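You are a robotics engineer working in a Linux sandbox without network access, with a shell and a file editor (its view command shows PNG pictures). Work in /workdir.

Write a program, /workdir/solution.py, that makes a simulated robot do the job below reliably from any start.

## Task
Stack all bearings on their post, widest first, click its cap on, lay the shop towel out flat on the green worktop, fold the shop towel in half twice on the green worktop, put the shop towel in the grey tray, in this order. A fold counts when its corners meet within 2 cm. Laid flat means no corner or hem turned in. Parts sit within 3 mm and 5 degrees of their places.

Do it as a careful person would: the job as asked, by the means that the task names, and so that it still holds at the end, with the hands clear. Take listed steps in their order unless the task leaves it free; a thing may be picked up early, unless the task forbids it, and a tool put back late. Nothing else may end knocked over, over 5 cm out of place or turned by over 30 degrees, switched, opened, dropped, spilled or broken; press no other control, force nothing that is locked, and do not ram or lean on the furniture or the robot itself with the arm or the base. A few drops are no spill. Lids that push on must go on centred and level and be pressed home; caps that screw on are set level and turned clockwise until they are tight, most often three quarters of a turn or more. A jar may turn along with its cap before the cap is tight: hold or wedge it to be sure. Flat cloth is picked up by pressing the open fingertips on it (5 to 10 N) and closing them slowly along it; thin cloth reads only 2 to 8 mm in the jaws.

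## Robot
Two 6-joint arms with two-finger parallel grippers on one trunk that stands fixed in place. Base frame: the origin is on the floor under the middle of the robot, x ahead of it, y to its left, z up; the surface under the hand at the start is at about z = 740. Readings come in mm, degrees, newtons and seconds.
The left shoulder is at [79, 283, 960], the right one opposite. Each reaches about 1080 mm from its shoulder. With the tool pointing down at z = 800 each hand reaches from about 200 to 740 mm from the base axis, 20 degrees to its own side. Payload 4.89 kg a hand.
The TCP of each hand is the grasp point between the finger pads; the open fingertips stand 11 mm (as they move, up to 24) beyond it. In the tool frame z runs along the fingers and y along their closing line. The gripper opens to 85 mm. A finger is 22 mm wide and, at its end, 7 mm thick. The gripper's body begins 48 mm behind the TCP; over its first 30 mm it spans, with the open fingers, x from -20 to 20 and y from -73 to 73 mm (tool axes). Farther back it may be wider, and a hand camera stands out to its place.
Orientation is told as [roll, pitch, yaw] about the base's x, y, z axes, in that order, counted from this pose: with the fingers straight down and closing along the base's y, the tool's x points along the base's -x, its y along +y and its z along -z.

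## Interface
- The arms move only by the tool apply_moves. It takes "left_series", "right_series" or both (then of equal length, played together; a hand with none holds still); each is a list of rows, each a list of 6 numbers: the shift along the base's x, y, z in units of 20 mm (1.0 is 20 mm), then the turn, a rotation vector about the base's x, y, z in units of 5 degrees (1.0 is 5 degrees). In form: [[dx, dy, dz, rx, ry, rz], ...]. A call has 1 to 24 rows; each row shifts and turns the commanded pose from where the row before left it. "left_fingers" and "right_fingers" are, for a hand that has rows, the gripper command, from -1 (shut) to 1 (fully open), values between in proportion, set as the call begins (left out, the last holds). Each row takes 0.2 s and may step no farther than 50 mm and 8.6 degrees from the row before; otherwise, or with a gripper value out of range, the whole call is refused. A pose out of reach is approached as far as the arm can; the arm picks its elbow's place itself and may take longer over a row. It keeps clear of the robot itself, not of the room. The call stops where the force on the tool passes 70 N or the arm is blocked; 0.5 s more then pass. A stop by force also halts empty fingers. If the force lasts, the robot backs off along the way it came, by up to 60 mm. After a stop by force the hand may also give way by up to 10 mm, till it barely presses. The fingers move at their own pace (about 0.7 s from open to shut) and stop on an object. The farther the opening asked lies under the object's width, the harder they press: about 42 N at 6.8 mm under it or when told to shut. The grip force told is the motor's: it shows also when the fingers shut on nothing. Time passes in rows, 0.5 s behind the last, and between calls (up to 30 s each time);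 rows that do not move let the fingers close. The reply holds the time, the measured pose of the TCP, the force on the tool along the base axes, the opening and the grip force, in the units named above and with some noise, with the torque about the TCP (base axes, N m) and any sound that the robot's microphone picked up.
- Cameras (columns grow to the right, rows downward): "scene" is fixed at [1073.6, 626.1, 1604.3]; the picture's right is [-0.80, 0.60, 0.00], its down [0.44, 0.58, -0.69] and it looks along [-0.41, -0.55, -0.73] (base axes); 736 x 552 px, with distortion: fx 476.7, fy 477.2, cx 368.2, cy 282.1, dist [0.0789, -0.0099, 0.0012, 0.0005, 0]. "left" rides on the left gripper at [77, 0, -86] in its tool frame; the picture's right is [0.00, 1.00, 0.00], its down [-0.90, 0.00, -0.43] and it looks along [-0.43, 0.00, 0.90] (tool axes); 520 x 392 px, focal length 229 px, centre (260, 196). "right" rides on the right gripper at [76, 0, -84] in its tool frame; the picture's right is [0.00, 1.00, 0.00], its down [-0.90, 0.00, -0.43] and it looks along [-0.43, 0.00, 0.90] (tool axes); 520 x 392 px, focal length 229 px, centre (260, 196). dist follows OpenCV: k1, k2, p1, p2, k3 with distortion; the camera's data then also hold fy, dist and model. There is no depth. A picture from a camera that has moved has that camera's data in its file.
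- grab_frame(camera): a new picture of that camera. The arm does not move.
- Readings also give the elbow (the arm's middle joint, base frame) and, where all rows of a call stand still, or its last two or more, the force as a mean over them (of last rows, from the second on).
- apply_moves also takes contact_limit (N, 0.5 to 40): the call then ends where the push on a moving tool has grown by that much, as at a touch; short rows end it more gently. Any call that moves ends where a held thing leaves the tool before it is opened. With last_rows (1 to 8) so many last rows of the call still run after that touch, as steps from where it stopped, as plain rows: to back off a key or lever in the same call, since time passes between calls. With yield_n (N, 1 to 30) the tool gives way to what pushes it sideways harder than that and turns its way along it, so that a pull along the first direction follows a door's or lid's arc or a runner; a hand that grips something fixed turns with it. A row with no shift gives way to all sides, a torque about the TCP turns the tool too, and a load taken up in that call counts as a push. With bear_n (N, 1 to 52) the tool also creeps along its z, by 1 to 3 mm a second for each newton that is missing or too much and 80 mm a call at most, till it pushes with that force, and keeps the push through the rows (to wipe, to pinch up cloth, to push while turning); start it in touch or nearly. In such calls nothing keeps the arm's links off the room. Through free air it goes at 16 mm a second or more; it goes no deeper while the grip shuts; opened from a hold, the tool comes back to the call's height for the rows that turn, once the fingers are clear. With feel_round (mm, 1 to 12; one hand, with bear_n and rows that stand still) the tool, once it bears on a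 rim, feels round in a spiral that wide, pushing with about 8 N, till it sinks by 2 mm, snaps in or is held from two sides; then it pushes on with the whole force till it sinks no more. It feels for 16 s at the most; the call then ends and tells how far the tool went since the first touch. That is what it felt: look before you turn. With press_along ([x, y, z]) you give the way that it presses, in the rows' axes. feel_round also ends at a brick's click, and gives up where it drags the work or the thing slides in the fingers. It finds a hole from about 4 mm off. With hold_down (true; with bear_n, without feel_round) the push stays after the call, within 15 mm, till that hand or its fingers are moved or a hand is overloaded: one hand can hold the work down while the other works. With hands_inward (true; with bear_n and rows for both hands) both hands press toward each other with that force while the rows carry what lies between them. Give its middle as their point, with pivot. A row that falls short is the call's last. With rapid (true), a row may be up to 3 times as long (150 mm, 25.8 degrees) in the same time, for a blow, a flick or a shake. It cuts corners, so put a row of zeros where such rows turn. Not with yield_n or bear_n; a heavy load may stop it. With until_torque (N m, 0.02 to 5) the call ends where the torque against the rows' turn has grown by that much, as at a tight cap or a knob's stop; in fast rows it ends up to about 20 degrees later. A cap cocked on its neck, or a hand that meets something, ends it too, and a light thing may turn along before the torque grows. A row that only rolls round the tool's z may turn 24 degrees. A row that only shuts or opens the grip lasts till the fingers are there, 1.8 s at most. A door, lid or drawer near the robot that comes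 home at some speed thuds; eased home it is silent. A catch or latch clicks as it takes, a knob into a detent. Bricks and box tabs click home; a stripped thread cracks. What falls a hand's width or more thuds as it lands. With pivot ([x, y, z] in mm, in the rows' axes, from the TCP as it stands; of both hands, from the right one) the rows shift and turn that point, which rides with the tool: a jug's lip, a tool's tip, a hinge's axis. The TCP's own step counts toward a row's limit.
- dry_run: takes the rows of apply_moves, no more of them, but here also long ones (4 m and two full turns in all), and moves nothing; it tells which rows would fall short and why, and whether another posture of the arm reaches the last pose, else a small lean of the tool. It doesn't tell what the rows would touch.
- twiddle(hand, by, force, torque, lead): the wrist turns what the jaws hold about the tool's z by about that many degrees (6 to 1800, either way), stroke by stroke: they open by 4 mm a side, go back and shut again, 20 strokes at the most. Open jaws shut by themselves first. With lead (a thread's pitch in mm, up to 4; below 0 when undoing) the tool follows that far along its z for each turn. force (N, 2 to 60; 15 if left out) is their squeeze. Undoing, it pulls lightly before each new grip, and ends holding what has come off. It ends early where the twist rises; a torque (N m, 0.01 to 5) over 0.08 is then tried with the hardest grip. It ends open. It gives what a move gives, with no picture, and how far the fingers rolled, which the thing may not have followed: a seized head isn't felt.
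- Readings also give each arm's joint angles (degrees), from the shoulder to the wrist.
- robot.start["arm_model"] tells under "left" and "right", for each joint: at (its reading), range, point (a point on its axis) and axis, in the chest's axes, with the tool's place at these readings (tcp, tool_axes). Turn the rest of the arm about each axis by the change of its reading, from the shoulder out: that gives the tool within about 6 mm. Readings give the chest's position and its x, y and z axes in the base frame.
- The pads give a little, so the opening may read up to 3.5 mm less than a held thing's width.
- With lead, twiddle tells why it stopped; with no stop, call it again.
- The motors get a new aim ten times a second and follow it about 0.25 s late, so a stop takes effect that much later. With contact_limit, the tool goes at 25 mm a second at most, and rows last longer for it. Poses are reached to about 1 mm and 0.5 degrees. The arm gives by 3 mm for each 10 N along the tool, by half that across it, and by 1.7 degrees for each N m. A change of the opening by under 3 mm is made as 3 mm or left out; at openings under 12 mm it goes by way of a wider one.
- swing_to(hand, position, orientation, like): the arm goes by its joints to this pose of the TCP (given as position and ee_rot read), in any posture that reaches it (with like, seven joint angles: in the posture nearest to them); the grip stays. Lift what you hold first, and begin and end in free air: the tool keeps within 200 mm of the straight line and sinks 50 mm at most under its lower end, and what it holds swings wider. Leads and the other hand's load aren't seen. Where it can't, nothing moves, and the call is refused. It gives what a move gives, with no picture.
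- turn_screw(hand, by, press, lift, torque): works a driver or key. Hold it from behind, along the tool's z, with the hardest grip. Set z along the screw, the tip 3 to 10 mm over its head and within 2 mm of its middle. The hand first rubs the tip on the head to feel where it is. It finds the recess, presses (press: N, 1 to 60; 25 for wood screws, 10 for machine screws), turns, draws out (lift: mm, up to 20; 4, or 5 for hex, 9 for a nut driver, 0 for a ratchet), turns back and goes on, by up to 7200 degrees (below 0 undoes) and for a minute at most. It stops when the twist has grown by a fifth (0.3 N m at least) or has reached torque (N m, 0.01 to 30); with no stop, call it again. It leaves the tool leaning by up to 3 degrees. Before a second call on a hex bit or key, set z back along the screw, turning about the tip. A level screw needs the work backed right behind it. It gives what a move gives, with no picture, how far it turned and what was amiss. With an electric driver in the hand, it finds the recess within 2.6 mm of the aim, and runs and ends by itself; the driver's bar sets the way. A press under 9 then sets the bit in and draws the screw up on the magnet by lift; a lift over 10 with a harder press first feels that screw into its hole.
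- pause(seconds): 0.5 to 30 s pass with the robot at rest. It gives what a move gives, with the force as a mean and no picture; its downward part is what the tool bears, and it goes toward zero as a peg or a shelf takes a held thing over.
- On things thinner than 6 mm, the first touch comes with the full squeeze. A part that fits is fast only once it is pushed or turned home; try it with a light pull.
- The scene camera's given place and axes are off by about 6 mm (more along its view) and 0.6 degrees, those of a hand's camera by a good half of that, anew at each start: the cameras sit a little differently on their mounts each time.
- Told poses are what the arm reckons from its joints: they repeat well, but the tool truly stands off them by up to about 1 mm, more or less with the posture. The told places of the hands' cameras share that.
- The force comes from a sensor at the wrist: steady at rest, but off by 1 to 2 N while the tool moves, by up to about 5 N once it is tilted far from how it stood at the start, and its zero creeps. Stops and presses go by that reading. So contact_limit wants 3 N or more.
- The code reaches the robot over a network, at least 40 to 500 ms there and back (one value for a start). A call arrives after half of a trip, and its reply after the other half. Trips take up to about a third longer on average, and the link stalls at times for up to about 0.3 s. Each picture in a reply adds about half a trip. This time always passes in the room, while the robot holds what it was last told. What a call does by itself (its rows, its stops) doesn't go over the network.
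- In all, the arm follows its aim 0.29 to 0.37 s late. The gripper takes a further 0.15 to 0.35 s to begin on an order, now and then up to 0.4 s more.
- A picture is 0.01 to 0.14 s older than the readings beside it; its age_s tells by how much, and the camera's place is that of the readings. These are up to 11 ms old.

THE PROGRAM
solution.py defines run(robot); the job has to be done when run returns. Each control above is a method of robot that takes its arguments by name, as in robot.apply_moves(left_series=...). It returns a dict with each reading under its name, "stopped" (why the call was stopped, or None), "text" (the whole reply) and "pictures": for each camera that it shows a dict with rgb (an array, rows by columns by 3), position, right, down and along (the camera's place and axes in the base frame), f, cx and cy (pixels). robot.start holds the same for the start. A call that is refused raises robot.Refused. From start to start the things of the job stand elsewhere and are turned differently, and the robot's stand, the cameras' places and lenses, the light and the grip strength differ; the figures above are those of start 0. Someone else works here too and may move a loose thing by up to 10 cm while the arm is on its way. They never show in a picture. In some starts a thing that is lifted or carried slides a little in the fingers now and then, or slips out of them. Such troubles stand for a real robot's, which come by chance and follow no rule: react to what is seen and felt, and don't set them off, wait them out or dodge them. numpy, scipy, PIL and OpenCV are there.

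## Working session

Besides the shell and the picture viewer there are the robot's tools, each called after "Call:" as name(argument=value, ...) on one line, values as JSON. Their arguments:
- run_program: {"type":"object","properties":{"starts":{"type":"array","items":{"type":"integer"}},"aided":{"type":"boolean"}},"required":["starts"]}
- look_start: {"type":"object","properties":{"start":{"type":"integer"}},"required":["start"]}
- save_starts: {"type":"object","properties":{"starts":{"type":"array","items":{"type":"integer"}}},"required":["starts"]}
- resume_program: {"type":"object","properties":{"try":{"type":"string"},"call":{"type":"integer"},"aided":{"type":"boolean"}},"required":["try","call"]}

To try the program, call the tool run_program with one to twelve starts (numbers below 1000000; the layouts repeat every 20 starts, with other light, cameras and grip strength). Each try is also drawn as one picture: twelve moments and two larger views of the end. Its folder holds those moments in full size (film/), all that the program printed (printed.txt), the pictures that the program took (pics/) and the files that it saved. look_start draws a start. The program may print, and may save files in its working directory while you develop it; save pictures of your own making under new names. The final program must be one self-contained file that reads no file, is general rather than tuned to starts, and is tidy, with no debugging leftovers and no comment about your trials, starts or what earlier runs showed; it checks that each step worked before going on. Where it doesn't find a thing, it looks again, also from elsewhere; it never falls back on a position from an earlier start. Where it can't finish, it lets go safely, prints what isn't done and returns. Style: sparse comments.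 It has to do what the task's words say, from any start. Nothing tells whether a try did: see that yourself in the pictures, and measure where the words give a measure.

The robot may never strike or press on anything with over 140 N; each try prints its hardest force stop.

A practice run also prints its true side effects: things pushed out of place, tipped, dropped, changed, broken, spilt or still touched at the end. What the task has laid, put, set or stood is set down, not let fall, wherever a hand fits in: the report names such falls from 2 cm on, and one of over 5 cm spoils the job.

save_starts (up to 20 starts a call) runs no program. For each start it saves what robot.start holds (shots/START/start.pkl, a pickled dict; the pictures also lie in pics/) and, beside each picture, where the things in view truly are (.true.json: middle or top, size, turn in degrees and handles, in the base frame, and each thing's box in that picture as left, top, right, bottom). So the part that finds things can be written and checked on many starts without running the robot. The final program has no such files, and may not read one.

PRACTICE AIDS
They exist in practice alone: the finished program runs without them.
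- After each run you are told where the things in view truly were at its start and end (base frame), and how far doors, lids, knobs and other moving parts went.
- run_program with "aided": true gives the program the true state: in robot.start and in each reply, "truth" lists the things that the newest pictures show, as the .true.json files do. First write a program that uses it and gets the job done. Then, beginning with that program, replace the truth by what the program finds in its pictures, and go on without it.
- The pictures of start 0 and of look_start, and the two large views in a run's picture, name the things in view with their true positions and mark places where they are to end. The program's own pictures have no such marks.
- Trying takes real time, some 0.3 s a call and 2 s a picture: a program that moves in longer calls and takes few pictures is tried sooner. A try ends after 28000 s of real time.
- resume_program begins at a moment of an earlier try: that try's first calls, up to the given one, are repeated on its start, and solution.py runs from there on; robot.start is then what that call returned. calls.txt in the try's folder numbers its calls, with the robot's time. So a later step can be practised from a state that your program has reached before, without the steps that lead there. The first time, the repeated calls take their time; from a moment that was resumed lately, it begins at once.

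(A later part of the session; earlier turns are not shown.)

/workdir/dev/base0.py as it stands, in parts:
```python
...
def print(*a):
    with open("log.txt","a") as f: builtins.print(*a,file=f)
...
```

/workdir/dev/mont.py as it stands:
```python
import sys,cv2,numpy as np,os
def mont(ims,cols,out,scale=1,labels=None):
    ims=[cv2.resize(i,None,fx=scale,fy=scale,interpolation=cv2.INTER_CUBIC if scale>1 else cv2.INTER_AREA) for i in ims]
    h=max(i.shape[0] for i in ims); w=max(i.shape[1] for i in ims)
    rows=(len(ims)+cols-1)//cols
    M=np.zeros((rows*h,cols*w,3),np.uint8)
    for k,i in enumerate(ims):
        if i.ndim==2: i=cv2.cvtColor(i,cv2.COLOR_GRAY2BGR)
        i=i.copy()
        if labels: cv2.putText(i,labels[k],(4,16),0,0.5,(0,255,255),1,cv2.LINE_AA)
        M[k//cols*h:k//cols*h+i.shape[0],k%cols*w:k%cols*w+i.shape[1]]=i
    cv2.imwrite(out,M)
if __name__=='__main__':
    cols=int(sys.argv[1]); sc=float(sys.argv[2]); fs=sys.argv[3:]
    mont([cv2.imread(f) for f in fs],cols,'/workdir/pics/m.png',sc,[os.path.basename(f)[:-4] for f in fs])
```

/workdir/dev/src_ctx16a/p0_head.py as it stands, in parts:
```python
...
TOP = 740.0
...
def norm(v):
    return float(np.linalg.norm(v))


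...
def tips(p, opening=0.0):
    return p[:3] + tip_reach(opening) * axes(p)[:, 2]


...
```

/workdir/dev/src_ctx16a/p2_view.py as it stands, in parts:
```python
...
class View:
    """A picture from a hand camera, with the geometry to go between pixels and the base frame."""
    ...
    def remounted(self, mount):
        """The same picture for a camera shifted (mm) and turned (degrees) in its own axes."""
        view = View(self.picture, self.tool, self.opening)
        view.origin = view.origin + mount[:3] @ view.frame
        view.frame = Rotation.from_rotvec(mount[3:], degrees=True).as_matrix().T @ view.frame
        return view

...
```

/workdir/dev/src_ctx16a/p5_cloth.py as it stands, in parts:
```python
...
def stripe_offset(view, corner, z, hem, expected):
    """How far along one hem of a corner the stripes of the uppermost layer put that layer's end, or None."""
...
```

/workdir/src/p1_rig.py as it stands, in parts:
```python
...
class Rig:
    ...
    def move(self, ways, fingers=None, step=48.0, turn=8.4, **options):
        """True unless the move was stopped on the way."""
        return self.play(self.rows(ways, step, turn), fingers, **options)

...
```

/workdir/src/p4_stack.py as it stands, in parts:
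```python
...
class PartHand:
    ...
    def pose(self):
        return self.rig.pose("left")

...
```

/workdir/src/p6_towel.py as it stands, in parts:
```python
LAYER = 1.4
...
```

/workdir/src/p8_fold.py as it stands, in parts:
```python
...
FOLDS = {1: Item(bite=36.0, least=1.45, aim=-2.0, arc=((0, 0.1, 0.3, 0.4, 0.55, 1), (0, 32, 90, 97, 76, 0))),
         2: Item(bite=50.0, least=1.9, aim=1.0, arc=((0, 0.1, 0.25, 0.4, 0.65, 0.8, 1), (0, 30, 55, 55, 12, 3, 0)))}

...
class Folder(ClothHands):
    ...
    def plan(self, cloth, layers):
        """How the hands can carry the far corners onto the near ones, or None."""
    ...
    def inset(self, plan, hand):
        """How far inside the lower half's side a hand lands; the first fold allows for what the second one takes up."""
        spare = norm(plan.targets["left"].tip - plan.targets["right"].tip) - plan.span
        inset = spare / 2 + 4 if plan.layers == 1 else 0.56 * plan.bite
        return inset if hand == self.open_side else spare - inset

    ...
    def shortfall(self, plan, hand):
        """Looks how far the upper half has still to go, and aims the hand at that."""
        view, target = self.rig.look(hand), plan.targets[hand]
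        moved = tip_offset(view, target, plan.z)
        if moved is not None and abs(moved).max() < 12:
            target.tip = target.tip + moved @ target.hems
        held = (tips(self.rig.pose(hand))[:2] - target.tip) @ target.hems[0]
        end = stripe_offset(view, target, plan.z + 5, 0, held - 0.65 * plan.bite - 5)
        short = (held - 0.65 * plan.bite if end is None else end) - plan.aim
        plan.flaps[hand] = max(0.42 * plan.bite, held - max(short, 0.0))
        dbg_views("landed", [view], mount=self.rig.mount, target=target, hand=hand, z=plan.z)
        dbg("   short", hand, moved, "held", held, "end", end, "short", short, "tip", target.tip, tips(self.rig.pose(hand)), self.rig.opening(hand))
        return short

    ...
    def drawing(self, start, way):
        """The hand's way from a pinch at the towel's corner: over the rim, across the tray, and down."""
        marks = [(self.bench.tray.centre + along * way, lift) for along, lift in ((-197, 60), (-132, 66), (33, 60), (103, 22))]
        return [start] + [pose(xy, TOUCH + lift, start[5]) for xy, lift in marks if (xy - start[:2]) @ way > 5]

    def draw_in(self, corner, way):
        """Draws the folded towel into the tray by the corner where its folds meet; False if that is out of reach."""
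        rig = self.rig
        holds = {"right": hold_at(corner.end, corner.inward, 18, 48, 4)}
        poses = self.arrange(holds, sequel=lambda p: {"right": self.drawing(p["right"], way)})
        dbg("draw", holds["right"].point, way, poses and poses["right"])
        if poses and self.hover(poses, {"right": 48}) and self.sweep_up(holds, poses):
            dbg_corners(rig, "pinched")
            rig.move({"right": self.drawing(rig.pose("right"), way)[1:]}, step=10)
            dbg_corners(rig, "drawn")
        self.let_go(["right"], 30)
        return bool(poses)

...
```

```bash
cd /workdir; for s in 119 109 118; do echo "== $s"; grep -v "^      mv" runs/041_start$s/log.txt | sed -n '/^FLAT/,/^QUARTER/p' | grep -vE "dry:|hands meet" | cut -c1-210; done
```

```text
== 119
FLAT 312.6 1798244065.22
fold 1 [(133, 20), (45, 20)]
   TRUE seen [[443, 57, 741], [829, 41, 758], [826, -339, 745], [436, -329, 756]] 1.0 758.0
   seen (array([838.6,  53.5]), array([4.5, 4.5]), 4, array([825.9,  41.5, 890. ]), 40.6) (array([ 834.2, -338.8]), array([2.5, 3.5]), 2, array([ 822.6, -328.2,  889.3]), 40.6) [ 0.6  0.4 -0.8]
   TRUE pinched [[444, 57, 741], [808, 25, 770], [809, -310, 766], [438, -329, 756]] 0.98 770.0
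   tips [807.2  24.2 749.1] [ 805.9 -311.1  751.1] 1.6 1.6 [ 1.2  0.3 -0.2]
   behind 0
   behind 0
   TRUE lifted [[444, 57, 741], [742, 26, 833], [741, -308, 829], [438, -329, 756]] 0.78 833.0
   stretched 338.24 357.63 [ 1.7 -3.2 -0.6] [ 0.5  2.8 -0.2]
   TRUE seen [[444, 57, 741], [539, 40, 812], [532, -321, 808], [438, -329, 756]] 0.58 812.0
   seen (array([442.3,  63.3]), array([-4.5,  0.5]), 8, array([541.2,  37.8, 792.4]), 1.6) (array([ 434.8, -335. ]), array([nan, 2.5]), 5, array([ 536. , -319.8,  793.2]), 1.6) [ 1.7 -3.2 -0.6]
   short left [3.5 6. ] held 30.72 end -1.0 short 1.0 tip [441.2  57.4] [470.6  34.8 762.2] 1.6
   short right [-10.5  20. ] held 33.38 end 10.0 short 12.0 tip [ 430.3 -335. ] [ 463.7 -317.4  761.2] 1.6
   short left [1. 1.] held 29.16 end -4.0 short -2.0 tip [442.2  56.3] [469.9  31.7 761. ] 1.6
   short right [-10.5  19. ] held 21.74 end -1.0 short 1.0 tip [ 430.3 -335. ] [ 452.  -318.4  762.2] 1.6
   TRUE landed [[445, 56, 741], [466, 36, 780], [447, -321, 776], [432, -329, 756]] 0.5 780.0
   TRUE released [[445, 58, 741], [449, 46, 746], [440, -337, 753], [431, -331, 753]] 0.51 760.0
GAPS released [ 11.  14. 377. 383. 389. 395.] 0.51
iron (array([442.2,  56.3]), 18) (array([ 430.3, -335. ]), 18)
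   TRUE patted [[447, 58, 740], [449, 48, 742], [438, -341, 741], [426, -334, 741]] 0.52 759.0
   tray [ 598.9 -513.    -2.8] 19.99 [ 600.6 -513.1] 20.3 [ 600.6 -513.1] 20.3 False
   TRUE survey [[446, 58, 741], [448, 48, 744], [439, -340, 749], [428, -333, 749]] 0.52 759.0
survey 7 1034.4 0.5 0.98 [408. 199. 393. 199.] [11.7  7.5  0.8  0.8] [ 535.2 -145. ] -2.12 15.73
GAPS fold1 [ 11.  13. 382. 388. 391. 398.] 0.52
   misfit [ 4. 12.] [202.2 404.7] 7.46
   misfit [11.  2.] [202.2 404.7] 11.67
MISFIT 14.59
HALF True -90
slide [ 535.2 -145. ] [ 625.2 -145. ] [625. -52.] -87.88 57.1
   tray [ 598.9 -513.    -2.8] 20.19 [ 600.1 -513.8] 20.12 [ 600.1 -513.8] 20.12 False
   TRUE survey [[824, 46, 741], [814, 43, 744], [428, 35, 750], [435, 47, 749]] 0.5 757.0
survey 8 1061.3 0.5 0.98 [197. 405. 197. 393.] [ 0.  12.3  5.6  0. ] [628.5 -49.5] 0.0 24.18
GAPS slid [ 11.  14. 379. 386. 389. 396.] 0.5
fold 2 [(-46, 10), (45, 20)]
   TRUE seen [[824, 46, 741], [814, 43, 744], [428, 35, 750], [435, 47, 749]] 0.5 757.0
   seen (array([829.7,  48.7]), array([ 2.5, -0.5]), 6, array([812.1,  32. , 889.4]), 54.2) (array([ 827.9, -148.7]), array([0.5, 1.5]), 0, array([ 810.9, -131.6,  890.4]), 54.2) [ 1.4  0.1 -0.1]
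   TRUE pinched [[792, 15, 756], [789, 19, 763], [429, 34, 751], [436, 46, 751]] 0.48 774.0
   tips [791.1  14.3 750.7] [ 791.9 -112.6  751. ] 2.7 3.5 [ 1.1 -0.6 -1.3]
   behind 0
   behind 0
   TRUE lifted [[729, 16, 805], [727, 20, 812], [429, 34, 751], [436, 46, 751]] 0.4 822.0
   stretched 129.91 116.46 [ 2.4 -9.1 -1.2] [ 0.4  9.6 -0.3]
   TRUE seen [[535, 12, 769], [538, 16, 776], [428, 35, 751], [435, 47, 751]] 0.28 786.0
   seen (array([424.3,  49.3]), array([nan, 2.5]), 12, array([535.6,  13.6, 764.5]), 3.1) (array([ 434.4, -147. ]), array([nan, 4.5]), 0, array([ 539.9, -102.7,  764.4]), 3.1) [ 2.4 -9.1 -1.2]
   short left [5.5 5.5] held 41.7 end 0.0 short -1.0 tip [430.1  43.8] [472.   17.5 762.4] 3.1
   short right [-19.    5.5] held 43.6 end -10.0 short -11.0 tip [ 434.4 -147. ] [ 478.  -104.   763.2] 3.5
   TRUE landed [[471, 17, 768], [474, 21, 775], [427, 35, 749], [434, 47, 749]] 0.25 784.0
   TRUE released [[492, 58, 772], [485, 57, 773], [426, 35, 749], [433, 48, 746]] 0.25 794.0
GAPS released [ 7. 15. 59. 65. 67. 74.] 0.25
iron (array([430.1,  43.8]), 25)
   TRUE patted [[512, 61, 744], [483, 64, 746], [425, 35, 743], [433, 48, 741]] 0.25 794.0
   tray [ 598.9 -513.    -2.8] 19.19 [ 600.1 -514. ] 19.15 [ 600.2 -514.1] 19.14 False
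   TRUE survey [[512, 61, 744], [483, 64, 747], [426, 34, 747], [433, 48, 743]] 0.25 794.0
survey 9 1148.3 0.25 0.89 [230. 203. 202. 168.] [ 2.2 26.9  0.   2.4] [517.9 -42.8] -5.66 0.75
GAPS fold2 [16. 29. 53. 64. 80. 90.] 0.25
   misfit [1. 2.] [197.6 224.5] 26.87
MISFIT 43.95
QUARTER True 506.7
== 109
FLAT 186.0 1798243205.18
fold 1 [(-46, 20), (46, 20)]
   TRUE seen [[828, 43, 747], [821, -341, 754], [433, -348, 751], [438, 38, 754]] 1.0 754.0
   seen (array([829.2,  45.2]), array([ 0.5, -1.5]), 2, array([818.4,  34.6, 890.8]), 39.5) (array([ 826.5, -348.4]), array([-0.5, -1.5]), 3, array([ 814.5, -336.8,  889.9]), 40.2) [ 0.  -0.7 -1.1]
   TRUE pinched [[798, 27, 765], [803, -324, 768], [433, -347, 751], [440, 39, 754]] 0.97 768.0
   tips [801.6  22.4 750.2] [ 800.5 -325.5  750.9] 2.1 1.8 [ 0.3 -0.1 -1.1]
   behind 0
   behind 0
   TRUE lifted [[733, 29, 828], [735, -324, 831], [433, -346, 751], [440, 39, 754]] 0.79 831.0
   stretched 350.9 365.34 [ 1.3 -2.3  0.2] [ 0.4  2.  -0.3]
   TRUE seen [[538, 40, 806], [528, -334, 811], [433, -346, 752], [440, 39, 753]] 0.56 811.0
   seen (array([434.1,  45.8]), array([ nan, -3.5]), 4, array([534.1,  32.7, 792.3]), 2.1) (array([ 430.6, -352. ]), array([ nan, -2.5]), 2, array([ 532. , -332.7,  793.7]), 1.8) [ 1.3 -2.3  0.2]
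   short left [-13.5  10. ] held 33.41 end 3.0 short 5.0 tip [434.1  45.8] [467.1  30.6 762.3] 2.1
   short right [0.5 7.5] held 33.24 end 17.0 short 19.0 tip [ 431.2 -344.5] [ 464.4 -329.7  761.4] 1.8
   short left [-12.5  10. ] held 28.62 end -4.0 short -2.0 tip [434.1  45.8] [462.4  34.1 760.7] 2.1
   short right [ 1.5 -1. ] held 13.94 end 0.0 short 2.0 tip [ 432.7 -345.5] [ 446.6 -325.5  761.5] 1.8
   TRUE landed [[464, 43, 774], [441, -328, 778], [433, -347, 752], [428, 37, 753]] 0.51 778.0
   TRUE released [[435, 51, 747], [429, -339, 746], [433, -348, 749], [426, 39, 750]] 0.51 752.0
GAPS released [ 10.  15. 378. 387. 390. 399.] 0.51
iron (array([434.1,  45.8]), 18) (array([ 432.7, -345.5]), 18)
   TRUE patted [[434, 50, 741], [427, -339, 741], [432, -349, 740], [425, 39, 740]] 0.51 752.0
   tray [ 474.3 -513.7    0.3] 20.81 [ 474.4 -514.8] 20.87 [ 474.4 -514.8] 20.87 False
   TRUE survey [[433, 51, 744], [428, -339, 743], [432, -349, 746], [425, 38, 746]] 0.51 752.0
survey 6 650.7 0.5 0.97 [402. 198. 393. 202.] [6.4 9.6 1.1 1.8] [ 527.3 -147.9] 0.66 21.88
GAPS fold1 [ 11.  15. 377. 387. 390. 400.] 0.51
   misfit [7. 1.] [203.1 405.3] 9.57
   misfit [2. 6.] [203.1 405.3] 6.42
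MISFIT 11.96
HALF True 90
slide [ 527.3 -147.9] [ 677.3 -147.9] [625.  -65.7] 89.34 12.37
   tray [ 474.3 -513.7    0.3] 20.04 [ 475.1 -515.9] 20.36 [ 475.1 -515.9] 20.36 False
   TRUE survey [[425, -159, 744], [815, -168, 744], [825, -164, 746], [437, -168, 746]] 0.51 751.0
survey 7 675.5 0.5 0.98 [199. 400. 198. 400.] [8.9 3.5 2.9 3.6] [626.5 -69.2] 0.0 44.46
GAPS slid [ 11.  15. 378. 388. 390. 400.] 0.51
fold 2 [(-45, 20), (44, 20)]
   TRUE seen [[425, -159, 744], [815, -168, 744], [825, -164, 746], [437, -168, 746]] 0.51 751.0
   seen (array([828.1,  29.9]), array([ 1.5, -1.5]), 3, array([811.1,  12.3, 890.5]), 54.2) (array([ 827.9, -168.3]), array([-0.5, -2.5]), 4, array([ 810.6, -150.7,  890.3]), 53.9) [ 0.2  0.4 -0.5]
   TRUE pinched [[426, -159, 746], [790, -139, 763], [794, -136, 766], [438, -168, 746]] 0.48 774.0
   tips [789.4  -4.  750.4] [ 792.4 -134.8  751.3] 2.4 2.8 [-0.5  0.2 -1.3]
   behind 0
   behind 0
   TRUE lifted [[426, -159, 745], [728, -141, 812], [730, -137, 815], [438, -168, 746]] 0.41 823.0
   stretched 133.82 135.57 [ 1.  -2.4 -0.1] [0.4 2.1 0. ]
   TRUE seen [[425, -159, 745], [539, -145, 774], [534, -142, 778], [438, -168, 746]] 0.29 785.0
   seen (array([428.4,  30.3]), array([ nan, -1.5]), 3, array([537.6,  -5.5, 762.5]), 2.4) (array([ 427.7, -169.2]), array([ nan, -2.5]), 9, array([ 537.2, -141.1,  762.9]), 2.8) [ 1.  -2.4 -0.1]
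   short left [-3.  -0.5] held 47.86 end 0.0 short -1.0 tip [425.4  30.8] [473.3  -7.4 763.3] 2.4
   short right [-2.  8.] held 48.32 end 16.0 short 15.0 tip [ 425.7 -161.2] [ 473.8 -140.5  763.4] 2.8
   short left [0. 0.] held 47.8 end -3.0 short -4.0 tip [425.4  30.8] [473.2   0.7 762.8] 2.4
   short right [1.  0.5] held 32.88 end 5.0 short 4.0 tip [ 426.7 -160.7] [ 459.2 -133.2  762.9] 2.8
   short left [-0.5  0. ] held 48.37 end -4.0 short -5.0 tip [424.9  30.8] [473.3   0.6 762.7] 2.4
   short right [ 0. -8.] held 29.22 end 1.0 short 0.0 tip [ 426.7 -168.7] [ 455.4 -132.6  762.9] 2.8
   TRUE landed [[425, -159, 744], [456, -138, 773], [451, -135, 778], [438, -168, 746]] 0.24 783.0
   TRUE released [[425, -160, 741], [427, -145, 754], [430, -145, 751], [437, -168, 744]] 0.25 778.0
GAPS released [ 4. 15. 19. 20. 25. 27.] 0.25
iron (array([ 426.7, -168.7]), 25)
   TRUE patted [[421, -164, 741], [418, -155, 741], [422, -157, 742], [432, -173, 741]] 0.26 772.0
   tray [ 474.3 -513.7    0.3] 20.46 [ 474.4 -515.7] 20.54 [ 474.4 -515.7] 20.54 False
   TRUE survey [[421, -164, 741], [418, -155, 749], [422, -158, 749], [433, -173, 744]] 0.26 772.0
survey 8 746.8 0.25 0.96 [204. 192. 195. 204.] [14.8  7.5  5.1  1.8] [516.3 -71.6] -0.34 44.84
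GAPS fold2 [ 5. 10. 12. 15. 19. 24.] 0.26
   misfit [6. 9.] [202.2 204.2] 14.75
MISFIT 18.44
QUARTER True 349.8
== 118
FLAT 173.4 1798243496.71
fold 1 [(-42, 20), (47, 20)]
   TRUE seen [[827, 53, 741], [434, 46, 741], [448, -343, 757], [836, -334, 746]] 0.99 757.0
   seen (array([823.5,  55.1]), array([-0.5, -2.5]), 5, array([812.8,  43.3, 889.9]), 40.0) (array([ 837.7, -340.8]), array([-3.5,  1.5]), 5, array([ 825.1, -329.2,  892.1]), 40.0) [0.  0.3 0.7]
   TRUE pinched [[802, 28, 751], [434, 46, 741], [450, -342, 758], [815, -316, 763]] 0.98 763.0
   tips [798.6  30.8 750.8] [ 814.5 -316.   749.8] 2.9 1.7 [ 0.  -0.5  0.4]
   behind 0
   behind 0
   TRUE lifted [[734, 26, 813], [434, 46, 741], [450, -342, 758], [747, -317, 826]] 0.79 826.0
   stretched 350.16 371.26 [ 0.7 -3.4  1.1] [-0.7  3.5 -0.6]
   TRUE seen [[529, 33, 793], [434, 46, 741], [450, -343, 757], [543, -335, 806]] 0.55 806.0
   seen (array([433.1,  43.5]), array([ nan, -3.5]), 2, array([532.6,  37.1, 793.5]), 2.9) (array([ 444.3, -350.7]), array([nan, 2.5]), 2, array([ 544.8, -333.9,  793.1]), 1.7) [ 0.7 -3.4  1.1]
   short left [-8. -4.] held 41.37 end 35.0 short 37.0 tip [425.1  47.6] [466.4  34.1 761.2] 2.3
   short right [ 3. 12.] held 32.13 end 18.0 short 20.0 tip [ 444.3 -350.7] [ 475.9 -331.8  761.5] 1.7
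   short left [-4.5 -0.5] held 19.96 end 14.0 short 16.0 tip [420.6  48.1] [440.5  35.4 761.7] 2.3
   short right [ 5.  10.5] held 10.08 end -6.0 short -4.0 tip [ 448.6 -340.1] [ 458.4 -330.1  761.3] 1.7
   short left [-3.5 -2.5] held 18.03 end 12.0 short 14.0 tip [417.1  50.7] [435.1  40.8 760.4] 2.3
   short right [1.  1.5] held 13.81 end -6.0 short -4.0 tip [ 449.5 -338.6] [ 462.9 -323.8  760.8] 1.7
   short left [-8. -1.] held 23.66 end 17.0 short 19.0 tip [409.1  51.7] [432.7  42.  761.6] 2.3
   short right [0. 1.] held 13.54 end -6.0 short -4.0 tip [ 449.4 -337.6] [ 462.5 -322.7  762.1] 1.7
   TRUE landed [[429, 38, 761], [418, 50, 741], [451, -343, 753], [459, -326, 774]] 0.46 774.0
   TRUE released [[381, 41, 749], [418, 50, 741], [450, -346, 744], [443, -336, 750]] 0.5 765.0
GAPS released [ 14.  39. 382. 387. 393. 397.] 0.5
iron (array([409.1,  51.7]), 18) (array([ 449.4, -337.6]), 18)
   TRUE patted [[381, 43, 746], [418, 50, 741], [450, -345, 740], [441, -339, 742]] 0.5 765.0
   tray [ 400.1 -507.7   99.3] 20.14 [ 399.7 -510.3] 20.37 [ 399.7 -510.3] 20.37 False
   TRUE survey [[381, 42, 748], [418, 50, 741], [449, -346, 744], [442, -336, 751]] 0.51 765.0
survey 5 802.5 0.49 0.91 [395. 216. 385. 195.] [7.5 4.4 3.3 4.3] [ 505.7 -142.3] 5.74 13.08
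GAPS fold1 [ 14.  38. 383. 387. 394. 397.] 0.51
   misfit [2. 1.] [214.5 397.5] 4.42
   misfit [1. 2.] [214.5 397.5] 7.53
MISFIT 24.15
HALF True 90
slide [ 505.7 -142.3] [ 685.7 -127.3] [625.  -68.7] 84.26 21.68
   tray [ 400.1 -507.7   99.3] 21.05 [ 400.2 -510.7] 21.78 [ 400.2 -510.7] 21.78 False
   TRUE survey [[432, -176, 749], [428, -140, 741], [823, -147, 744], [813, -153, 750]] 0.51 765.0
survey 6 827.4 0.49 0.92 [215. 385. 197. 394.] [5.1 3.3 4.9 6.3] [626.1 -68.6] 0.37 34.47
GAPS slid [ 13.  37. 382. 385. 392. 395.] 0.51
fold 2 [(-42, 20), (47, 20)]
   TRUE seen [[432, -176, 749], [428, -140, 741], [823, -147, 744], [813, -153, 750]] 0.51 765.0
   seen (array([818.7,  43. ]), array([0.5, 5.5]), 5, array([802.7,  24.7, 891.6]), 53.9) (array([ 823.5, -154.3]), array([-2.5, -1.5]), 6, array([ 805.7, -137.5,  891.5]), 54.5) [0.6 0.4 0.1]
   TRUE pinched [[432, -175, 749], [428, -140, 741], [792, -119, 756], [785, -129, 764]] 0.48 774.0
   tips [784.1   0.6 751.2] [ 788.7 -121.1  749.8] 3.2 3.2 [0.2 0.5 0.6]
   behind 0
   behind 0
   TRUE lifted [[432, -175, 749], [428, -140, 741], [729, -123, 806], [725, -134, 814]] 0.41 823.0
   stretched 124.83 127.64 [ 0.7 -2.1 -0.2] [ 0.3  1.5 -0.6]
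   TRUE seen [[432, -175, 748], [428, -140, 741], [534, -142, 768], [542, -151, 776]] 0.31 785.0
   seen (array([433.6,  36.8]), array([ nan, -1.5]), 3, array([539.3, -17. , 763.9]), 3.2) (array([ 430.1, -177.7]), array([nan, 1.5]), 5, array([ 539. , -144.6,  762.4]), 3.2) [ 0.7 -2.1 -0.2]
   short left [-4.5 -2. ] held 51.54 end 14.0 short 13.0 tip [429.1  39. ] [478.9 -25.8 763.3] 3.2
   short right [-1.5  4.5] held 49.1 end 24.0 short 23.0 tip [ 428.7 -173.3] [ 475.9 -147.2  762.9] 2.3
   short left [-0.5  0. ] held 39.94 end 3.0 short 2.0 tip [428.6  39. ] [466.9 -21.1 762.9] 3.2
   short right [0.  0.5] held 28.68 end 1.0 short 0.0 tip [ 428.7 -172.8] [ 455.1 -142.4  763.1] 2.3
   TRUE landed [[429, -174, 749], [427, -139, 741], [450, -140, 769], [457, -150, 776]] 0.27 784.0
   TRUE released [[429, -172, 749], [427, -139, 741], [444, -161, 749], [431, -164, 758]] 0.28 765.0
GAPS released [12. 16. 19. 29. 30. 34.] 0.28
iron (array([ 428.7, -172.8]), 25)
   TRUE patted [[424, -176, 741], [424, -141, 741], [444, -168, 744], [417, -179, 743]] 0.28 762.0
   tray [ 400.1 -507.7   99.3] 19.81 [ 400.2 -510.8] 20.38 [ 400.2 -510.9] 20.37 False
   TRUE survey [[424, -176, 745], [424, -141, 741], [444, -168, 745], [419, -177, 749]] 0.27 761.0
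survey 7 901.3 0.27 0.95 [214. 196. 205. 209.] [7.5 3.5 5.9 8.2] [522.  -74.1] -1.53 36.3
GAPS fold2 [ 6. 22. 27. 34. 35. 37.] 0.27
   misfit [11.  2.] [209.6 214.8] 7.49
MISFIT 28.45
QUARTER True 347.5
```

```bash
cd /workdir; cat > dev/t_alias.py <<'E'
import re,glob,numpy as np
for layers in (1,2):
  out=[]
  for run in sorted(glob.glob('runs/04[01]_*')):
    L=[l for l in open(run+'/log.txt').read().split('\n') if not l.startswith('      mv')]
    cur=None
    for l in L:
        if l.startswith('fold '): cur=int(l.split()[1]); seq={'left':[],'right':[]}
        m=re.match(r'   short (\w+) .* held ([-\d.]+) end (\S+) ',l)
        if m: seq[m[1]].append((round(float(m[2])), None if m[3]=='None' else round(float(m[3]))))
        if l.startswith('GAPS released') and cur==layers:
            g=l[14:].split(']')[0].split()[1:] if l[15]==' ' else l[15:].split(']')[0].split()
            print(layers, run[5:], ' | '.join(' '.join(f'{h}:{None if e is None else h-e}' for h,e in seq[k]) for k in seq), '  gaps', g[1] if layers==1 else g[-1])
E
python dev/t_alias.py
```

```text
1 040_start102 45:29 23:28 | 31:33 30:33   gaps 21.
1 040_start103 45:6 15:7 8:4 11:46 | 33:35 30:41 29:41 28:41   gaps 23.
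1 040_start105 41:17 | 21:26   gaps 115.
1 040_start105 34:31 26:30 | 28:24 21:22   gaps 26.
1 040_start87 29:23 18:21 | 34:25 21:25   gaps 15.
1 040_start88 34:23 | 33:33   gaps 124.
1 040_start91 12:40 12:44 13:46 | 32:28 26:22 20:22   gaps 7.
1 040_start93 19:31 19:32 | 26:25 21:24   gaps 17.
1 040_start95 33:22 18:19 | 27:24 21:23   gaps 7.
1 040_start97 38:28 26:27 | 40:27 24:26   gaps 8.
1 040_start99 33:20 | 29:16   gaps 66.
1 040_start99 34:27 25:27 | 26:24 21:26   gaps 17.
1 041_start106 38:25 24:23 21:23 | 35:25 22:26 22:28   gaps 37.
1 041_start108 43:28 25:28 | 29:20 17:18   gaps 25.
1 041_start109 33:30 29:33 | 33:16 14:14   gaps 15.
1 041_start110 35:26 24:26 | 39:25 23:23   gaps 8.
1 041_start111 31:29 26:30 | 40:25 21:22   gaps 11.
1 041_start112 24:21 18:21 | 42:26 24:25   gaps 17.
1 041_start113 28:21 19:21 | 34:25 23:24   gaps 22.
1 041_start117 35:17 11:15 | 35:32 29:34   gaps 6.
1 041_start118 41:6 20:6 18:6 24:7 | 32:14 10:16 14:20 14:20   gaps 39.
1 041_start119 31:32 29:33 | 33:23 22:23   gaps 14.
1 041_start122 37:27 24:25 | 31:26 23:27   gaps 8.
1 041_start125 32:20 19:20 | 33:21 20:22   gaps 13.
2 040_start102 55:40 48:42 | 48:27 33:27   gaps 29.
2 040_start103 48:32 37:32 | 50:35 45:36   gaps 35.
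2 040_start105 53:39 46:41 | 47:28 37:30   gaps 27.
2 040_start87 54:25 34:25 | 57:33 36:37   gaps 17.
2 040_start91 54:33 40:34 | 49:23 30:23   gaps 26.
2 040_start93 46:39 47:46 | 50:26 33:25   gaps 25.
2 040_start95 47:36 44:35 | 47:40 46:42   gaps 32.
2 040_start97 50:28 34:29 | 57:27 34:27   gaps 30.
2 040_start99 53:40 47:41 | 41:24 31:24   gaps 19.
2 041_start106 50:37 37:36 | 42:34 34:35   gaps 20.
2 041_start108 44:44 46:45 47:47 | 43:35 35:31 31:31   gaps 19.
2 041_start109 48:48 48:51 48:52 | 48:32 33:28 29:28   gaps 27.
2 041_start110 42:32 33:32 | 51:36 34:33   gaps 26.
2 041_start111 42:31 33:32 | 49:40 39:40   gaps 24.
2 041_start112 42:30 32:30 | 50:33 33:33   gaps 25.
2 041_start113 47:38 38:35 | 43:33 34:32   gaps 21.
2 041_start117 39:34 36:38 | 51:None 29:None   gaps 64.
2 041_start118 52:38 40:37 | 49:25 29:28   gaps 34.
2 041_start119 42:42 | 44:54   gaps 74.
2 041_start122 45:29 32:32 | 52:29 26:27   gaps 27.
2 041_start125 39:28 30:29 | 45:23 22:22   gaps 25.
```

```bash
cd /workdir; grep -v "^      mv" runs/040_start88/log.txt | sed -n '/^survey 19/,/^survey 20/p' | cut -c1-200 | head -30; echo; for d in runs/040_* runs/041_* runs/036_*; do grep -E "^(spread alone|survey )" $d/log.txt | awk -v d=${d:5} '/^survey /{cov=$4; l=$0} /^spread alone/{ if($NF=="False") print d, l}' | cut -c1-150; done; grep -v "^      mv" runs/040_start102/log.txt | sed -n '/^survey 16/,/^survey 17/p' | cut -c1-200 | head -30;  sed -n '/^survey 16/,/^survey 17/p' runs/040_start102/log.txt | grep mv | cut -c1-220
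```

```text
survey 19 715.2 0.86 0.9 [401. 367. 362. 374.] [ 8.   3.8 24.3 28. ] [ 668.7 -145.1] -1.69 16.26
   dry: left hand would fall short: row 5, 6, 7, 8, 9 (row 5: joint 3 at its end (1 is at the shoulder); short by 21.0 mm and 3.0 degrees; another posture of the arm reaches the 
spread alone right [ 502. -320.] False
   taut 0.0 ['right']
   tray [ 559.  -566.4   62.7] 19.2 [ 558.9 -566.7] 19.21 [ 558.9 -566.7] 19.21 False
   TRUE survey [[534, -188, 752], [460, -143, 745], [607, -210, 751], [799, -171, 751]] 0.26 788.0
survey 20 751.8 0.26 0.7 [104. 529.  74. 404.] [ 2.8 86.5 14.2  6.6] [ 608.1 -163.5] -9.46 39.01

040_start103 survey 0 15.9 0.27 0.78 [133. 237. 217. 219.] [ 0.   8.6 18.  15.1] [ 653.1 -341.6] 2.25 52.3
040_start103 survey 14 552.8 0.17 0.8 [127. 189. 151. 273.] [16.9  1.  27.  46.3] [ 733.7 -238.7] 11.22 137.9
040_start103 survey 17 677.5 0.86 0.86 [401. 401. 395. 372.] [16.7 15.2  3.5  inf] [ 667.  -276.6] 7.87 -21.68
040_start88 survey 19 715.2 0.86 0.9 [401. 367. 362. 374.] [ 8.   3.8 24.3 28. ] [ 668.7 -145.1] -1.69 16.26
040_start93 survey 10 541.0 0.27 0.94 [204. 211. 214. 209.] [ 9.8  9.  16.1  9.9] [ 537.3 -615.4] 25.25 -63.4
040_start95 survey 11 457.5 0.13 0.71 [131. 178. 111. 282.] [14.9 28.7  6.  58.1] [ 763.8 -169.4] 5.37 144.49
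040_start97 survey 13 526.0 0.13 0.67 [226. 194.  63. 363.] [67.9 13.9 27.7 85.1] [ 730.9 -197.3] -38.96 147.64
040_start99 survey 14 597.1 0.26 0.91 [212. 211. 191. 201.] [10.6 16.2  8.4  1.6] [ 579.3 -500.4] 18.92 -72.29
041_start119 survey 0 659.3 0.28 0.75 [ 85. 224. 208. 264.] [26.7 13.1 15.8 11.7] [ 724.5 -183.8] 2.99 85.43
036_start79 survey 0 18.1 0.27 0.74 [ 88. 223. 203. 258.] [23.7 13.7 16.4 15.6] [ 721.  -184.6] 1.8 86.24
036_start83 survey 0 13.3 0.27 0.77 [132. 231. 214. 221.] [ 0.   7.3 15.3 16.4] [ 653.7 -341.3] 2.73 52.6
survey 16 717.6 0.93 0.93 [388. 393. 391. 389.] [ 5.3  1.  18.   2.2] [645.5 -97.6] 0.0 12.59
iron (array([849.3, 108.3]), 18) (array([ 832.7, -282.5]), 2)
   TRUE patted [[453, -303, 745], [456, 90, 743], [842, 92, 741], [839, -283, 756]] 0.96 756.0
   TRUE ironed [[519, -316, 758], [480, 54, 742], [872, 25, 741], [841, -284, 903]] 0.82 903.0
iron
   tray [ 514.4 -455.1  172.7] 20.65 [ 514.6 -456.2] 20.8 [ 514.6 -456.2] 20.8 False
   TRUE survey [[576, -99, 765], [482, 54, 742], [569, -110, 741], [545, -212, 755]] 0.25 814.0
survey 17 749.9 0.24 0.64 [153. 197. 382. 242.] [ 0.   6.6 37.2 77.7] [535.8 -51.1] -33.11 68.37
      mv 721.6 8   |l [ 429.1  469.6 1050.2    0.2   -0.2    0. ] F[-0.1 -0.2  1.2] o85.3/0 |r [ 430.7 -520.4 1049.7    0.1    0.1    0.2] F[-0.4 -0.7  0. ] o84.8/0 
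      mv 725.5 9 {'l': 14, 'r': 14}  |l [813.2  51.4 915.3   5.1   0.2 -32.8] F[-0.5 -0.1  0.8] o13.7/0 |r [ 781.6 -237.7  914.    -5.6    0.    47.2] F[-1.3  0.5 -0.4] o13.7/0 
      mv 728.1 4 {'l': 14, 'r': 14}  |l [812.8  50.4 790.7   5.5   0.3 -32.7] F[0.5 0.  1. ] o13.7/0 |r [ 782.7 -236.2  791.9   -5.4    0.2   47.7] F[-1.  -0.8  0.5] o13.7/0 
      mv 730.7 3  {'contact_limit': 14} |l [812.   52.4 770.4   5.4  -0.2 -32.7] F[-0.4 -0.3  0.9] o13.7/0 |r [ 782.6 -236.6  768.9   -5.4   -0.3   47.7] F[-0.9  0.3  0.1] o13.7/0 
      mv 732.8 6  {'bear_n': 8} |l [812.4  52.9 766.6   5.3  -0.3 -32.8] F[-1.2 -0.1  5.7] o13.7/0 |r [ 782.9 -236.6  767.    -5.4   -0.3   47.7] F[-2.1 -1.   6.5] o13.7/0 
      mv 734.9 3 {'l': 24, 'r': 24} {'bear_n': 6} |l [816.4  56.7 766.5   4.   -0.3 -32.8] F[-1.2  0.   5.1] o23.5/0 |r [ 787.  -240.2  766.9   -3.5    0.    47.3] F[-2.4  0.8  6.2] o23.9/1 
      mv 736.4 3 {'l': 34, 'r': 34} {'bear_n': 6} |l [818.   59.5 765.6   2.8   0.  -33.3] F[-0.4 -1.9  5.8] o34.0/1 |r [ 790.9 -244.6  765.9   -2.9    0.    47.4] F[-2.   1.3  5.8] o34.4/2 
      mv 737.9 3 {'l': 44, 'r': 44} {'bear_n': 6} |l [821.   65.3 764.2   2.1   0.  -32.8] F[-0.7 -1.4  4.8] o44.3/1 |r [ 794.9 -248.2  764.7   -2.    -0.1   47.5] F[-2.1  1.6  5.3] o44.3/2 
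      mv 739.4 3 {'l': 54, 'r': 54} {'bear_n': 6} |l [824.8  69.9 762.3   1.8   0.3 -32.9] F[-1.7 -0.9  4.5] o54.4/2 |r [ 798.8 -250.9  762.7   -1.8    0.2   47.6] F[-3.2  1.3  6.3] o54.8/1 
      mv 740.8 3 {'l': 64, 'r': 64} {'bear_n': 6} |l [827.2  73.2 760.    1.4   0.1 -32.9] F[-2.1 -1.4  6.6] o65.1/2 |r [ 802.2 -254.8  760.5   -1.7    0.1   47.5] F[-3.   1.   4.1] o64.0/0 
      mv 742.7 1 {'l': 64, 'r': 64} {'bear_n': 6} |l [827.1  75.1 758.5  -0.7  -0.1 -32.6] F[ 0.3 -1.3  4.1] o64.9/1 |r [ 803.7 -256.1  759.8    0.2    0.    47.5] F[-1.7 -0.6  5.4] o64.5/1 
      mv 744.9 5   |l [826.7  75.4 907.7  -0.5   0.  -32.6] F[-0.1 -0.3  0.7] o64.5/0 |r [ 803.3 -256.3  907.8    0.3    0.1   47.5] F[-0.7 -0.1 -1.2] o63.6/0 
      mv 748.1 9 {'l': 85, 'r': 85}  |l [ 430.3  469.1 1049.8    0.1   -0.4   -0.1] F[ 0.3 -0.5  0.9] o85.3/0 |r [ 554.9  -90.9 1090.4    0.1    7.8    0.3] F[-0.8 -0.5 -0.6] o85.3/0 
      mv 749.9 3 {'l': 85, 'r': 85}  |l [ 430.4  470.4 1050.4   -0.1    0.    -0.1] F[-0.3 -0.3  0.3] o85.3/0 |r [ 759.3  -91.5 1069.1    0.2    5.2   -0.1] F[-0.1 -0.1  0.7] o85.3/0 
```

```bash
cd /workdir; cp -r src dev/src_ctx18a; python - <<'E'
import re
p='src/p8_fold.py'; s=open(p).read()
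s=s.replace("2: Item(bite=50.0, least=1.9, aim=1.0,","2: Item(bite=42.0, least=1.9, aim=-1.0,")
s=s.replace('''        """How far inside the lower half's side a hand lands; the first fold allows for what the second one takes up."""
        spare = norm(plan.targets["left"].tip - plan.targets["right"].tip) - plan.span
        inset = spare / 2 + 4 if plan.layers == 1 else 0.56 * plan.bite
''','''        """How far inside the lower half's side a hand lands; it allows for what the next step takes up."""
        spare = norm(plan.targets["left"].tip - plan.targets["right"].tip) - plan.span
        inset = spare / 2 + 4 if plan.layers == 1 else 0.56 * plan.bite - 4
''')
s=s.replace("held - 0.65 * plan.bite - 5)","held - 0.4 * plan.bite - 20)")
s=s.replace("rig.move({\"right\": self.drawing(rig.pose(\"right\"), way)[1:]}, step=10)","rig.move({\"right\": self.drawing(rig.pose(\"right\"), way)[1:]}, step=16)")
open(p,'w').write(s)
E
diff dev/src_ctx18a/p8_fold.py src/p8_fold.py; head -5 runs/042_start138/log.txt | cut -c1-200; ls runs/042_start138 runs/042_start138/pics | head -30; cat src/p3_parts.py | sed -n 1,140p
```

```text
4c4
<          2: Item(bite=50.0, least=1.9, aim=1.0, arc=((0, 0.1, 0.25, 0.4, 0.65, 0.8, 1), (0, 30, 55, 55, 12, 3, 0)))}
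---
>          2: Item(bite=42.0, least=1.9, aim=-1.0, arc=((0, 0.1, 0.25, 0.4, 0.65, 0.8, 1), (0, 30, 55, 55, 12, 3, 0)))}
60c60
<         """How far inside the lower half's side a hand lands; the first fold allows for what the second one takes up."""
---
>         """How far inside the lower half's side a hand lands; it allows for what the next step takes up."""
62c62
<         inset = spare / 2 + 4 if plan.layers == 1 else 0.56 * plan.bite
---
>         inset = spare / 2 + 4 if plan.layers == 1 else 0.56 * plan.bite - 4
111c111
<         end = stripe_offset(view, target, plan.z + 5, 0, held - 0.65 * plan.bite - 5)
---
>         end = stripe_offset(view, target, plan.z + 5, 0, held - 0.4 * plan.bite - 20)
218c218
<             rig.move({"right": self.drawing(rig.pose("right"), way)[1:]}, step=10)
---
>             rig.move({"right": self.drawing(rig.pose("right"), way)[1:]}, step=16)
1798245780.41
      mv 1.3 3 {'l': 85, 'r': 85}  |l [ 500.   329.7 1100.1    0.2   17.7   -0. ] F[ 1.4 -0.1  0.1] o85.1/0 |r [ 499.9 -130.4 1100.1    0.1   17.8   -0. ] F[ 0.2 -0.1  1. ] o85.1/0 
      mv 5.2 5 {'l': 85, 'r': 85}  |l [ 719.9  170.4 1100.1   -0.2   -5.8   -0. ] F[ 1.2 -0.3  0.8] o85.1/0 |r [ 719.5 -328.7 1100.1    0.    -5.5    0. ] F[-0.5 -0.3  0.7] o85.1/0 
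      mv 8.4 5 {'l': 85, 'r': 85}  |l [ 480.1   60.4 1100.5    0.    18.1    0. ] F[ 0.9  0.8 -0.8] o85.1/0 |r [ 501.7 -560.5 1100.1    0.    17.6    0. ] F[ 0.3 -0.5  0.4] o85.1/0 
   post [322.9 140.8 763. ] 0.23
runs/042_start138:
calls.txt
film
film.png
log.txt
look_00.pkl
look_01.pkl
look_02.pkl
look_03.pkl
look_04.pkl
look_05.pkl
look_06.pkl
look_07.pkl
look_08.pkl
look_09.pkl
look_10.pkl
look_100.pkl
look_101.pkl
look_102.pkl
look_103.pkl
look_104.pkl
look_105.pkl
look_106.pkl
look_107.pkl
look_108.pkl
look_109.pkl
look_11.pkl
look_110.pkl
look_111.pkl
look_112.pkl
# Each seal's look is given in logarithms: red over green, green over blue, brightness.
BEARINGS = [Item(name=name + "-sealed bearing", width=width, bore=bore, height=height, seal=seal)
            for name, width, bore, height, seal in (
                ("white", 55, 30, 13, (0.01, 0.02, 5.6)), ("black", 52, 25, 15, (0.04, 0.05, 4.6)),
                ("blue", 47, 20, 14, (-0.18, -0.3, 5.0)), ("red", 40, 17, 12, (0.58, 0.08, 4.95)),
                ("green", 35, 15, 11, (-0.22, 0.2, 4.8)), ("orange", 32, 12, 10, (0.33, 0.36, 5.25)),
                ("brown", 26, 10, 8, (0.15, 0.1, 4.95)))]
CAP = Item(name="cap", width=24, height=18)
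POST = Item(width=80, foot=14, tip=96, outline=((40, 0), (28, 42), (20, 65), (16, 102)))
BOARD = Item(sides=np.array([320.0, 210.0]), height=9)
TRAY = Item(sides=np.array([271.0, 271.0]), height=34, floor=4)
DECK = TOP + BOARD.height
RIM = TOP + TRAY.height


def spokes(normals, count=32):
    """Unit vectors all round each normal."""
    u = np.cross(np.where(abs(normals[:, 1:2]) < 0.9, (0, 1, 0), (1, 0, 0)), normals)
    u /= np.linalg.norm(u, axis=1, keepdims=True)
    angles = np.linspace(0, 2 * np.pi, count, endpoint=False)[:, None]
    return u[:, None] * np.cos(angles) + np.cross(normals, u)[:, None] * np.sin(angles)


def leaning(slopes):
    normals = np.c_[slopes, np.ones(len(slopes))]
    return normals / np.linalg.norm(normals, axis=1, keepdims=True)


def face_support(views, part, guesses):
    """How well a bearing's four circles and its seal show, for guesses of the middle and slope of its face."""
    radii = (part.bore + (part.width - part.bore) * np.array([0, 0.28, 0.715, 1])) / 2 + (0.7, 0, 0, -0.5)
    round_about = spokes(leaning(guesses[:, 3:]))
    out = np.tile(round_about, (1, 4, 1))
    points = guesses[:, None, :3] + np.repeat(radii, 32)[:, None] * out
    seal = guesses[:, None, :3] + radii[1:3].mean() * round_about
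    tones = np.hstack([view.sample(seal, view.tones()) for view in views])
    looks = np.dstack([-np.diff(tones), tones.mean(-1)])
    likeness = np.clip(0.5 - np.linalg.norm((looks - part.seal) * (1, 1, 0.3), axis=-1), 0, 0.42)
    return support([edge_strength(view, points, out) for view in views]) + 0.8 * support([likeness])


def fit_face(views, part, top, spread, normal=UP, rounds=12):
    """The middle and the normal of a bearing's upper face near a guess, and how clearly it shows."""
    shift, rise, tilt = spread
    start, spread = np.r_[top, normal[:2] / normal[2]], np.array([shift, shift, rise, tilt, tilt])
    best, score = climb(lambda guesses: face_support(views, part, guesses)
                        - 0.002 * np.square((guesses - start) / spread).sum(1), start, spread, rounds)
    normal = leaning(best[None, 3:])[0]
    return Item(part=part, top=best[:3], foot=best[:3] - part.height * normal, normal=normal, score=score)


def round_spots(views, low, high, count):
    """Places that circular edges run round, the clearest first."""
    offsets = np.arange(-27, 28)[:, None] + 1j * np.arange(-27, 28)
    kernel = np.exp(-2j * np.angle(offsets)) * ((abs(offsets) > 3) & (abs(offsets) < 27)) / (abs(offsets) + 3)
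    heat = 0
    for view in views:
        plan = Plan([view], low, high, DECK + 11)
        tones = np.log(cv2.GaussianBlur(plan.rgb, (0, 0), 0.7) + 30)
        edges = ((np.gradient(tones, axis=0) + 1j * np.gradient(tones, axis=1)) ** 2).sum(-1)
        edges *= morph(plan.seen, cv2.MORPH_ERODE, 7) / np.sqrt(abs(edges) + 0.002)
        heat = np.maximum(heat, ndimage.gaussian_filter(fftconvolve(edges, kernel, "same").real, 1.0))
    peaks = np.argwhere((heat == ndimage.maximum_filter(heat, 31)) & (heat > 2.0))
    return plan.place(sorted(peaks, key=lambda cell: -heat[tuple(cell)])[:count])


COMPASS = np.array([direction(angle) for angle in range(0, 360, 15)])


def cap_patch(view, near, within, least=0.4):
    """The cap's yellow patch in a view: where it lies, and how far it extends each way in pixels; or None."""
    tones = np.log(cv2.GaussianBlur(view.rgb.astype(np.float32), (0, 0), 0.6) + 15)
    yellow, red = tones[..., 1] - tones[..., 2], tones[..., 0] - tones[..., 1]
    labels, count = ndimage.label(morph((yellow > least) & (red > -0.05) & (red < 0.11 + 0.3 * yellow), cv2.MORPH_OPEN, 3))
    for label in 1 + np.argsort(-np.bincount(labels.ravel(), minlength=count + 1)[1:])[:8]:
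        patch = labels == label
        place = view.on_plane(np.argwhere(patch).mean(0)[::-1], near[2])
        area = patch.sum() * (norm(place - view.origin) / view.focal[0]) ** 2
        about = morph(patch, cv2.MORPH_DILATE, 7)
        if norm(place - near) < within and 230 < area < 1100 and (view.free[patch] > 0).mean() > 0.8:
            blue = np.exp(-yellow)
            level = (np.median(blue[patch]) + np.median(blue[morph(about, cv2.MORPH_DILATE, 5) & ~about])) / 2
            fine = cv2.resize((level - blue) * about - 0.1 * ~about, None, fx=3, fy=3)
            pixels = (np.argwhere(largest(fine > 0))[:, ::-1] - 1) / 3
            return Item(place=place, extents=(pixels @ COMPASS.T).max(0) + 0.1)
    return cap_patch(view, near, within, 0.52) if least < 0.5 else None


def fit_cap(views, near, within, axes_to_try=(UP,), upright=False):
    """The cap's middle and axis from its outlines, or None; if it is known to be upright, so is its height."""
    seen = [(view, patch) for view in views if (patch := cap_patch(view, near, within))]
    if not seen:
        return None
    rims = np.array([(12, 7.8), (10.8, 9), (12, -7.8), (10.8, -9)])

    def misfit(guess):
        axis = unit(guess[3:])
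        points = (guess[:3] + rims[:, :1, None] * spokes(axis[None]) + rims[:, 1:, None] * axis).reshape(-1, 3)
        off = [(view.project(points) @ COMPASS.T).max(0) - patch.extents for view, patch in seen]
        known = np.r_[guess[2] - near[2], 10 * axis[:2]] * ((20, 20, 20) if upright else (0.25, 0, 0))
        return np.r_[np.concatenate(off) / 0.4, norm(guess[3:]) - 1, known]

    fits = [least_squares(misfit, np.r_[seen[0][1].place, unit(axis + (0.05, 0.03, 0.02))], loss="soft_l1", max_nfev=40)
            for axis in axes_to_try]
    best = min(fits, key=lambda fit: fit.cost)
    return cap_at(best.x[:3], unit(best.x[3:]) * np.copysign(1, best.x[5]), best.cost / len(best.fun))


def cap_at(centre, normal, misfit=0.0):
    half = CAP.height / 2 * normal
    return Item(part=CAP, centre=centre, normal=normal, top=centre + half, foot=centre - half, misfit=misfit)


def held_cap(view, top):
    """The upright cap between the fingers, from the rim of its top near a guess; or None."""
    out = spokes(UP[None], 48)

    def score(guesses):
        rim = np.c_[guesses, np.full(len(guesses), top[2] - 1.2)][:, None] + CAP.width / 2 * out
        step = view.sample(rim - 0.7 * out, view.tones()) - view.sample(rim + 0.7 * out, view.tones())
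        return support([np.clip(step[..., 1] - step[..., 2], 0, 0.3)])

    best, clarity = climb(score, top[:2], (2.5, 2.5), 8)
    dbg("   cap held", best - top[:2], clarity)
    return cap_at(np.r_[best, top[2] - CAP.height / 2], UP) if clarity > 0.12 else None


def closed_end_first(views, cap):
    """The cap with its normal pointing out of the closed end, as told by the end that is seen best."""
    view, way = max(itertools.product(views, (1, -1)), key=lambda c: c[1] * unit(c[0].origin - cap.centre) @ cap.normal)
    end = cap.centre + way * CAP.height / 2 * cap.normal
    light = view.sample(end + np.array([1.5, 3.0, 6.5, 8.0])[:, None, None] * spokes(cap.normal[None]), view.tones())
    light = light[..., :2].mean(-1)
    contrast = np.nanmean(abs(light[:2] - np.nanmedian(light[2:])))
    dbg("   end contrast", contrast, way, way * unit(view.origin - cap.centre) @ cap.normal)
    return cap_at(cap.centre, cap.normal * (-way if contrast > 0.09 else way), cap.misfit)


def fit_post(views, place, spread=1.5):
    """Where the post's blue foot stands near a guess of the middle of its top, and how clearly its rim shows."""
```

```bash
cd /workdir; cat dev/load.py; cat > dev/t_alias2.py <<'E'
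exec(open('dev/load.py').read())
import glob,pickle
for run in sorted(glob.glob('runs/04[01]_*')):
    for f in sorted(glob.glob(run+'/landed_*.pkl')):
        d,truth=pickle.load(open(f,'rb'))
        pic,tool,op=d['views'][0]; v=View(pic,tool,op).remounted(d['mount'][d['hand']])
        t=d['target']; layers=round((d['z']-TOP)/LAYER); bite=(36,50)[layers-1]
        held=(tips(tool)[:2]-t.tip)@t.hems[0]
        a=stripe_offset(v,t,d['z']+5,0,held-0.65*bite-5); b=stripe_offset(v,t,d['z']+5,0,held-0.4*bite-20)
        if a!=b: print(f,layers,round(held),a,b)
E
python dev/t_alias2.py
```

```text
import glob,sys,os,re
sys.path.insert(0,'/workdir/dev')
from mont import mont
exec(open('/workdir/dev/dbg.py').read())
def dbg(*a): print(*[round(float(x), 2) if isinstance(x, (float, _np.floating)) else x for x in a])
exec(''.join(open(f).read() for f in sorted(glob.glob('/workdir/src/p*.py'))))
def gains(run):
    d,T=pickle.load(open(run+'/overview_00.pkl','rb'))
    return {h:View(*d['views'][k]).balance() for k,h in enumerate(HANDS)}
def bal(v,g):
    return ({**v[0],'rgb':np.clip(v[0]['rgb']*g+0.5,0,255).astype('uint8')},v[1],v[2])
runs/040_start103/landed_00.pkl 1 45 39.0 35.0
runs/040_start103/landed_02.pkl 1 15 8.0 5.0
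runs/040_start103/landed_04.pkl 1 8 4.0 -38.0
runs/040_start87/landed_02.pkl 1 18 -3.0 -39.0
runs/040_start99/landed_00.pkl 1 33 13.0 -21.0
runs/041_start110/landed_00.pkl 1 35 9.0 -22.0
runs/041_start110/landed_02.pkl 1 24 -2.0 -33.0
runs/041_start118/landed_00.pkl 1 41 35.0 31.0
runs/041_start118/landed_02.pkl 1 20 14.0 10.0
runs/041_start118/landed_04.pkl 1 18 12.0 8.0
runs/041_start118/landed_06.pkl 1 24 17.0 13.0
```

Call:
save_starts(starts=[138])

```text
shots/138: start.pkl, pics/000_scene.true.json, pics/000_right.true.json, pics/000_left.true.json
```

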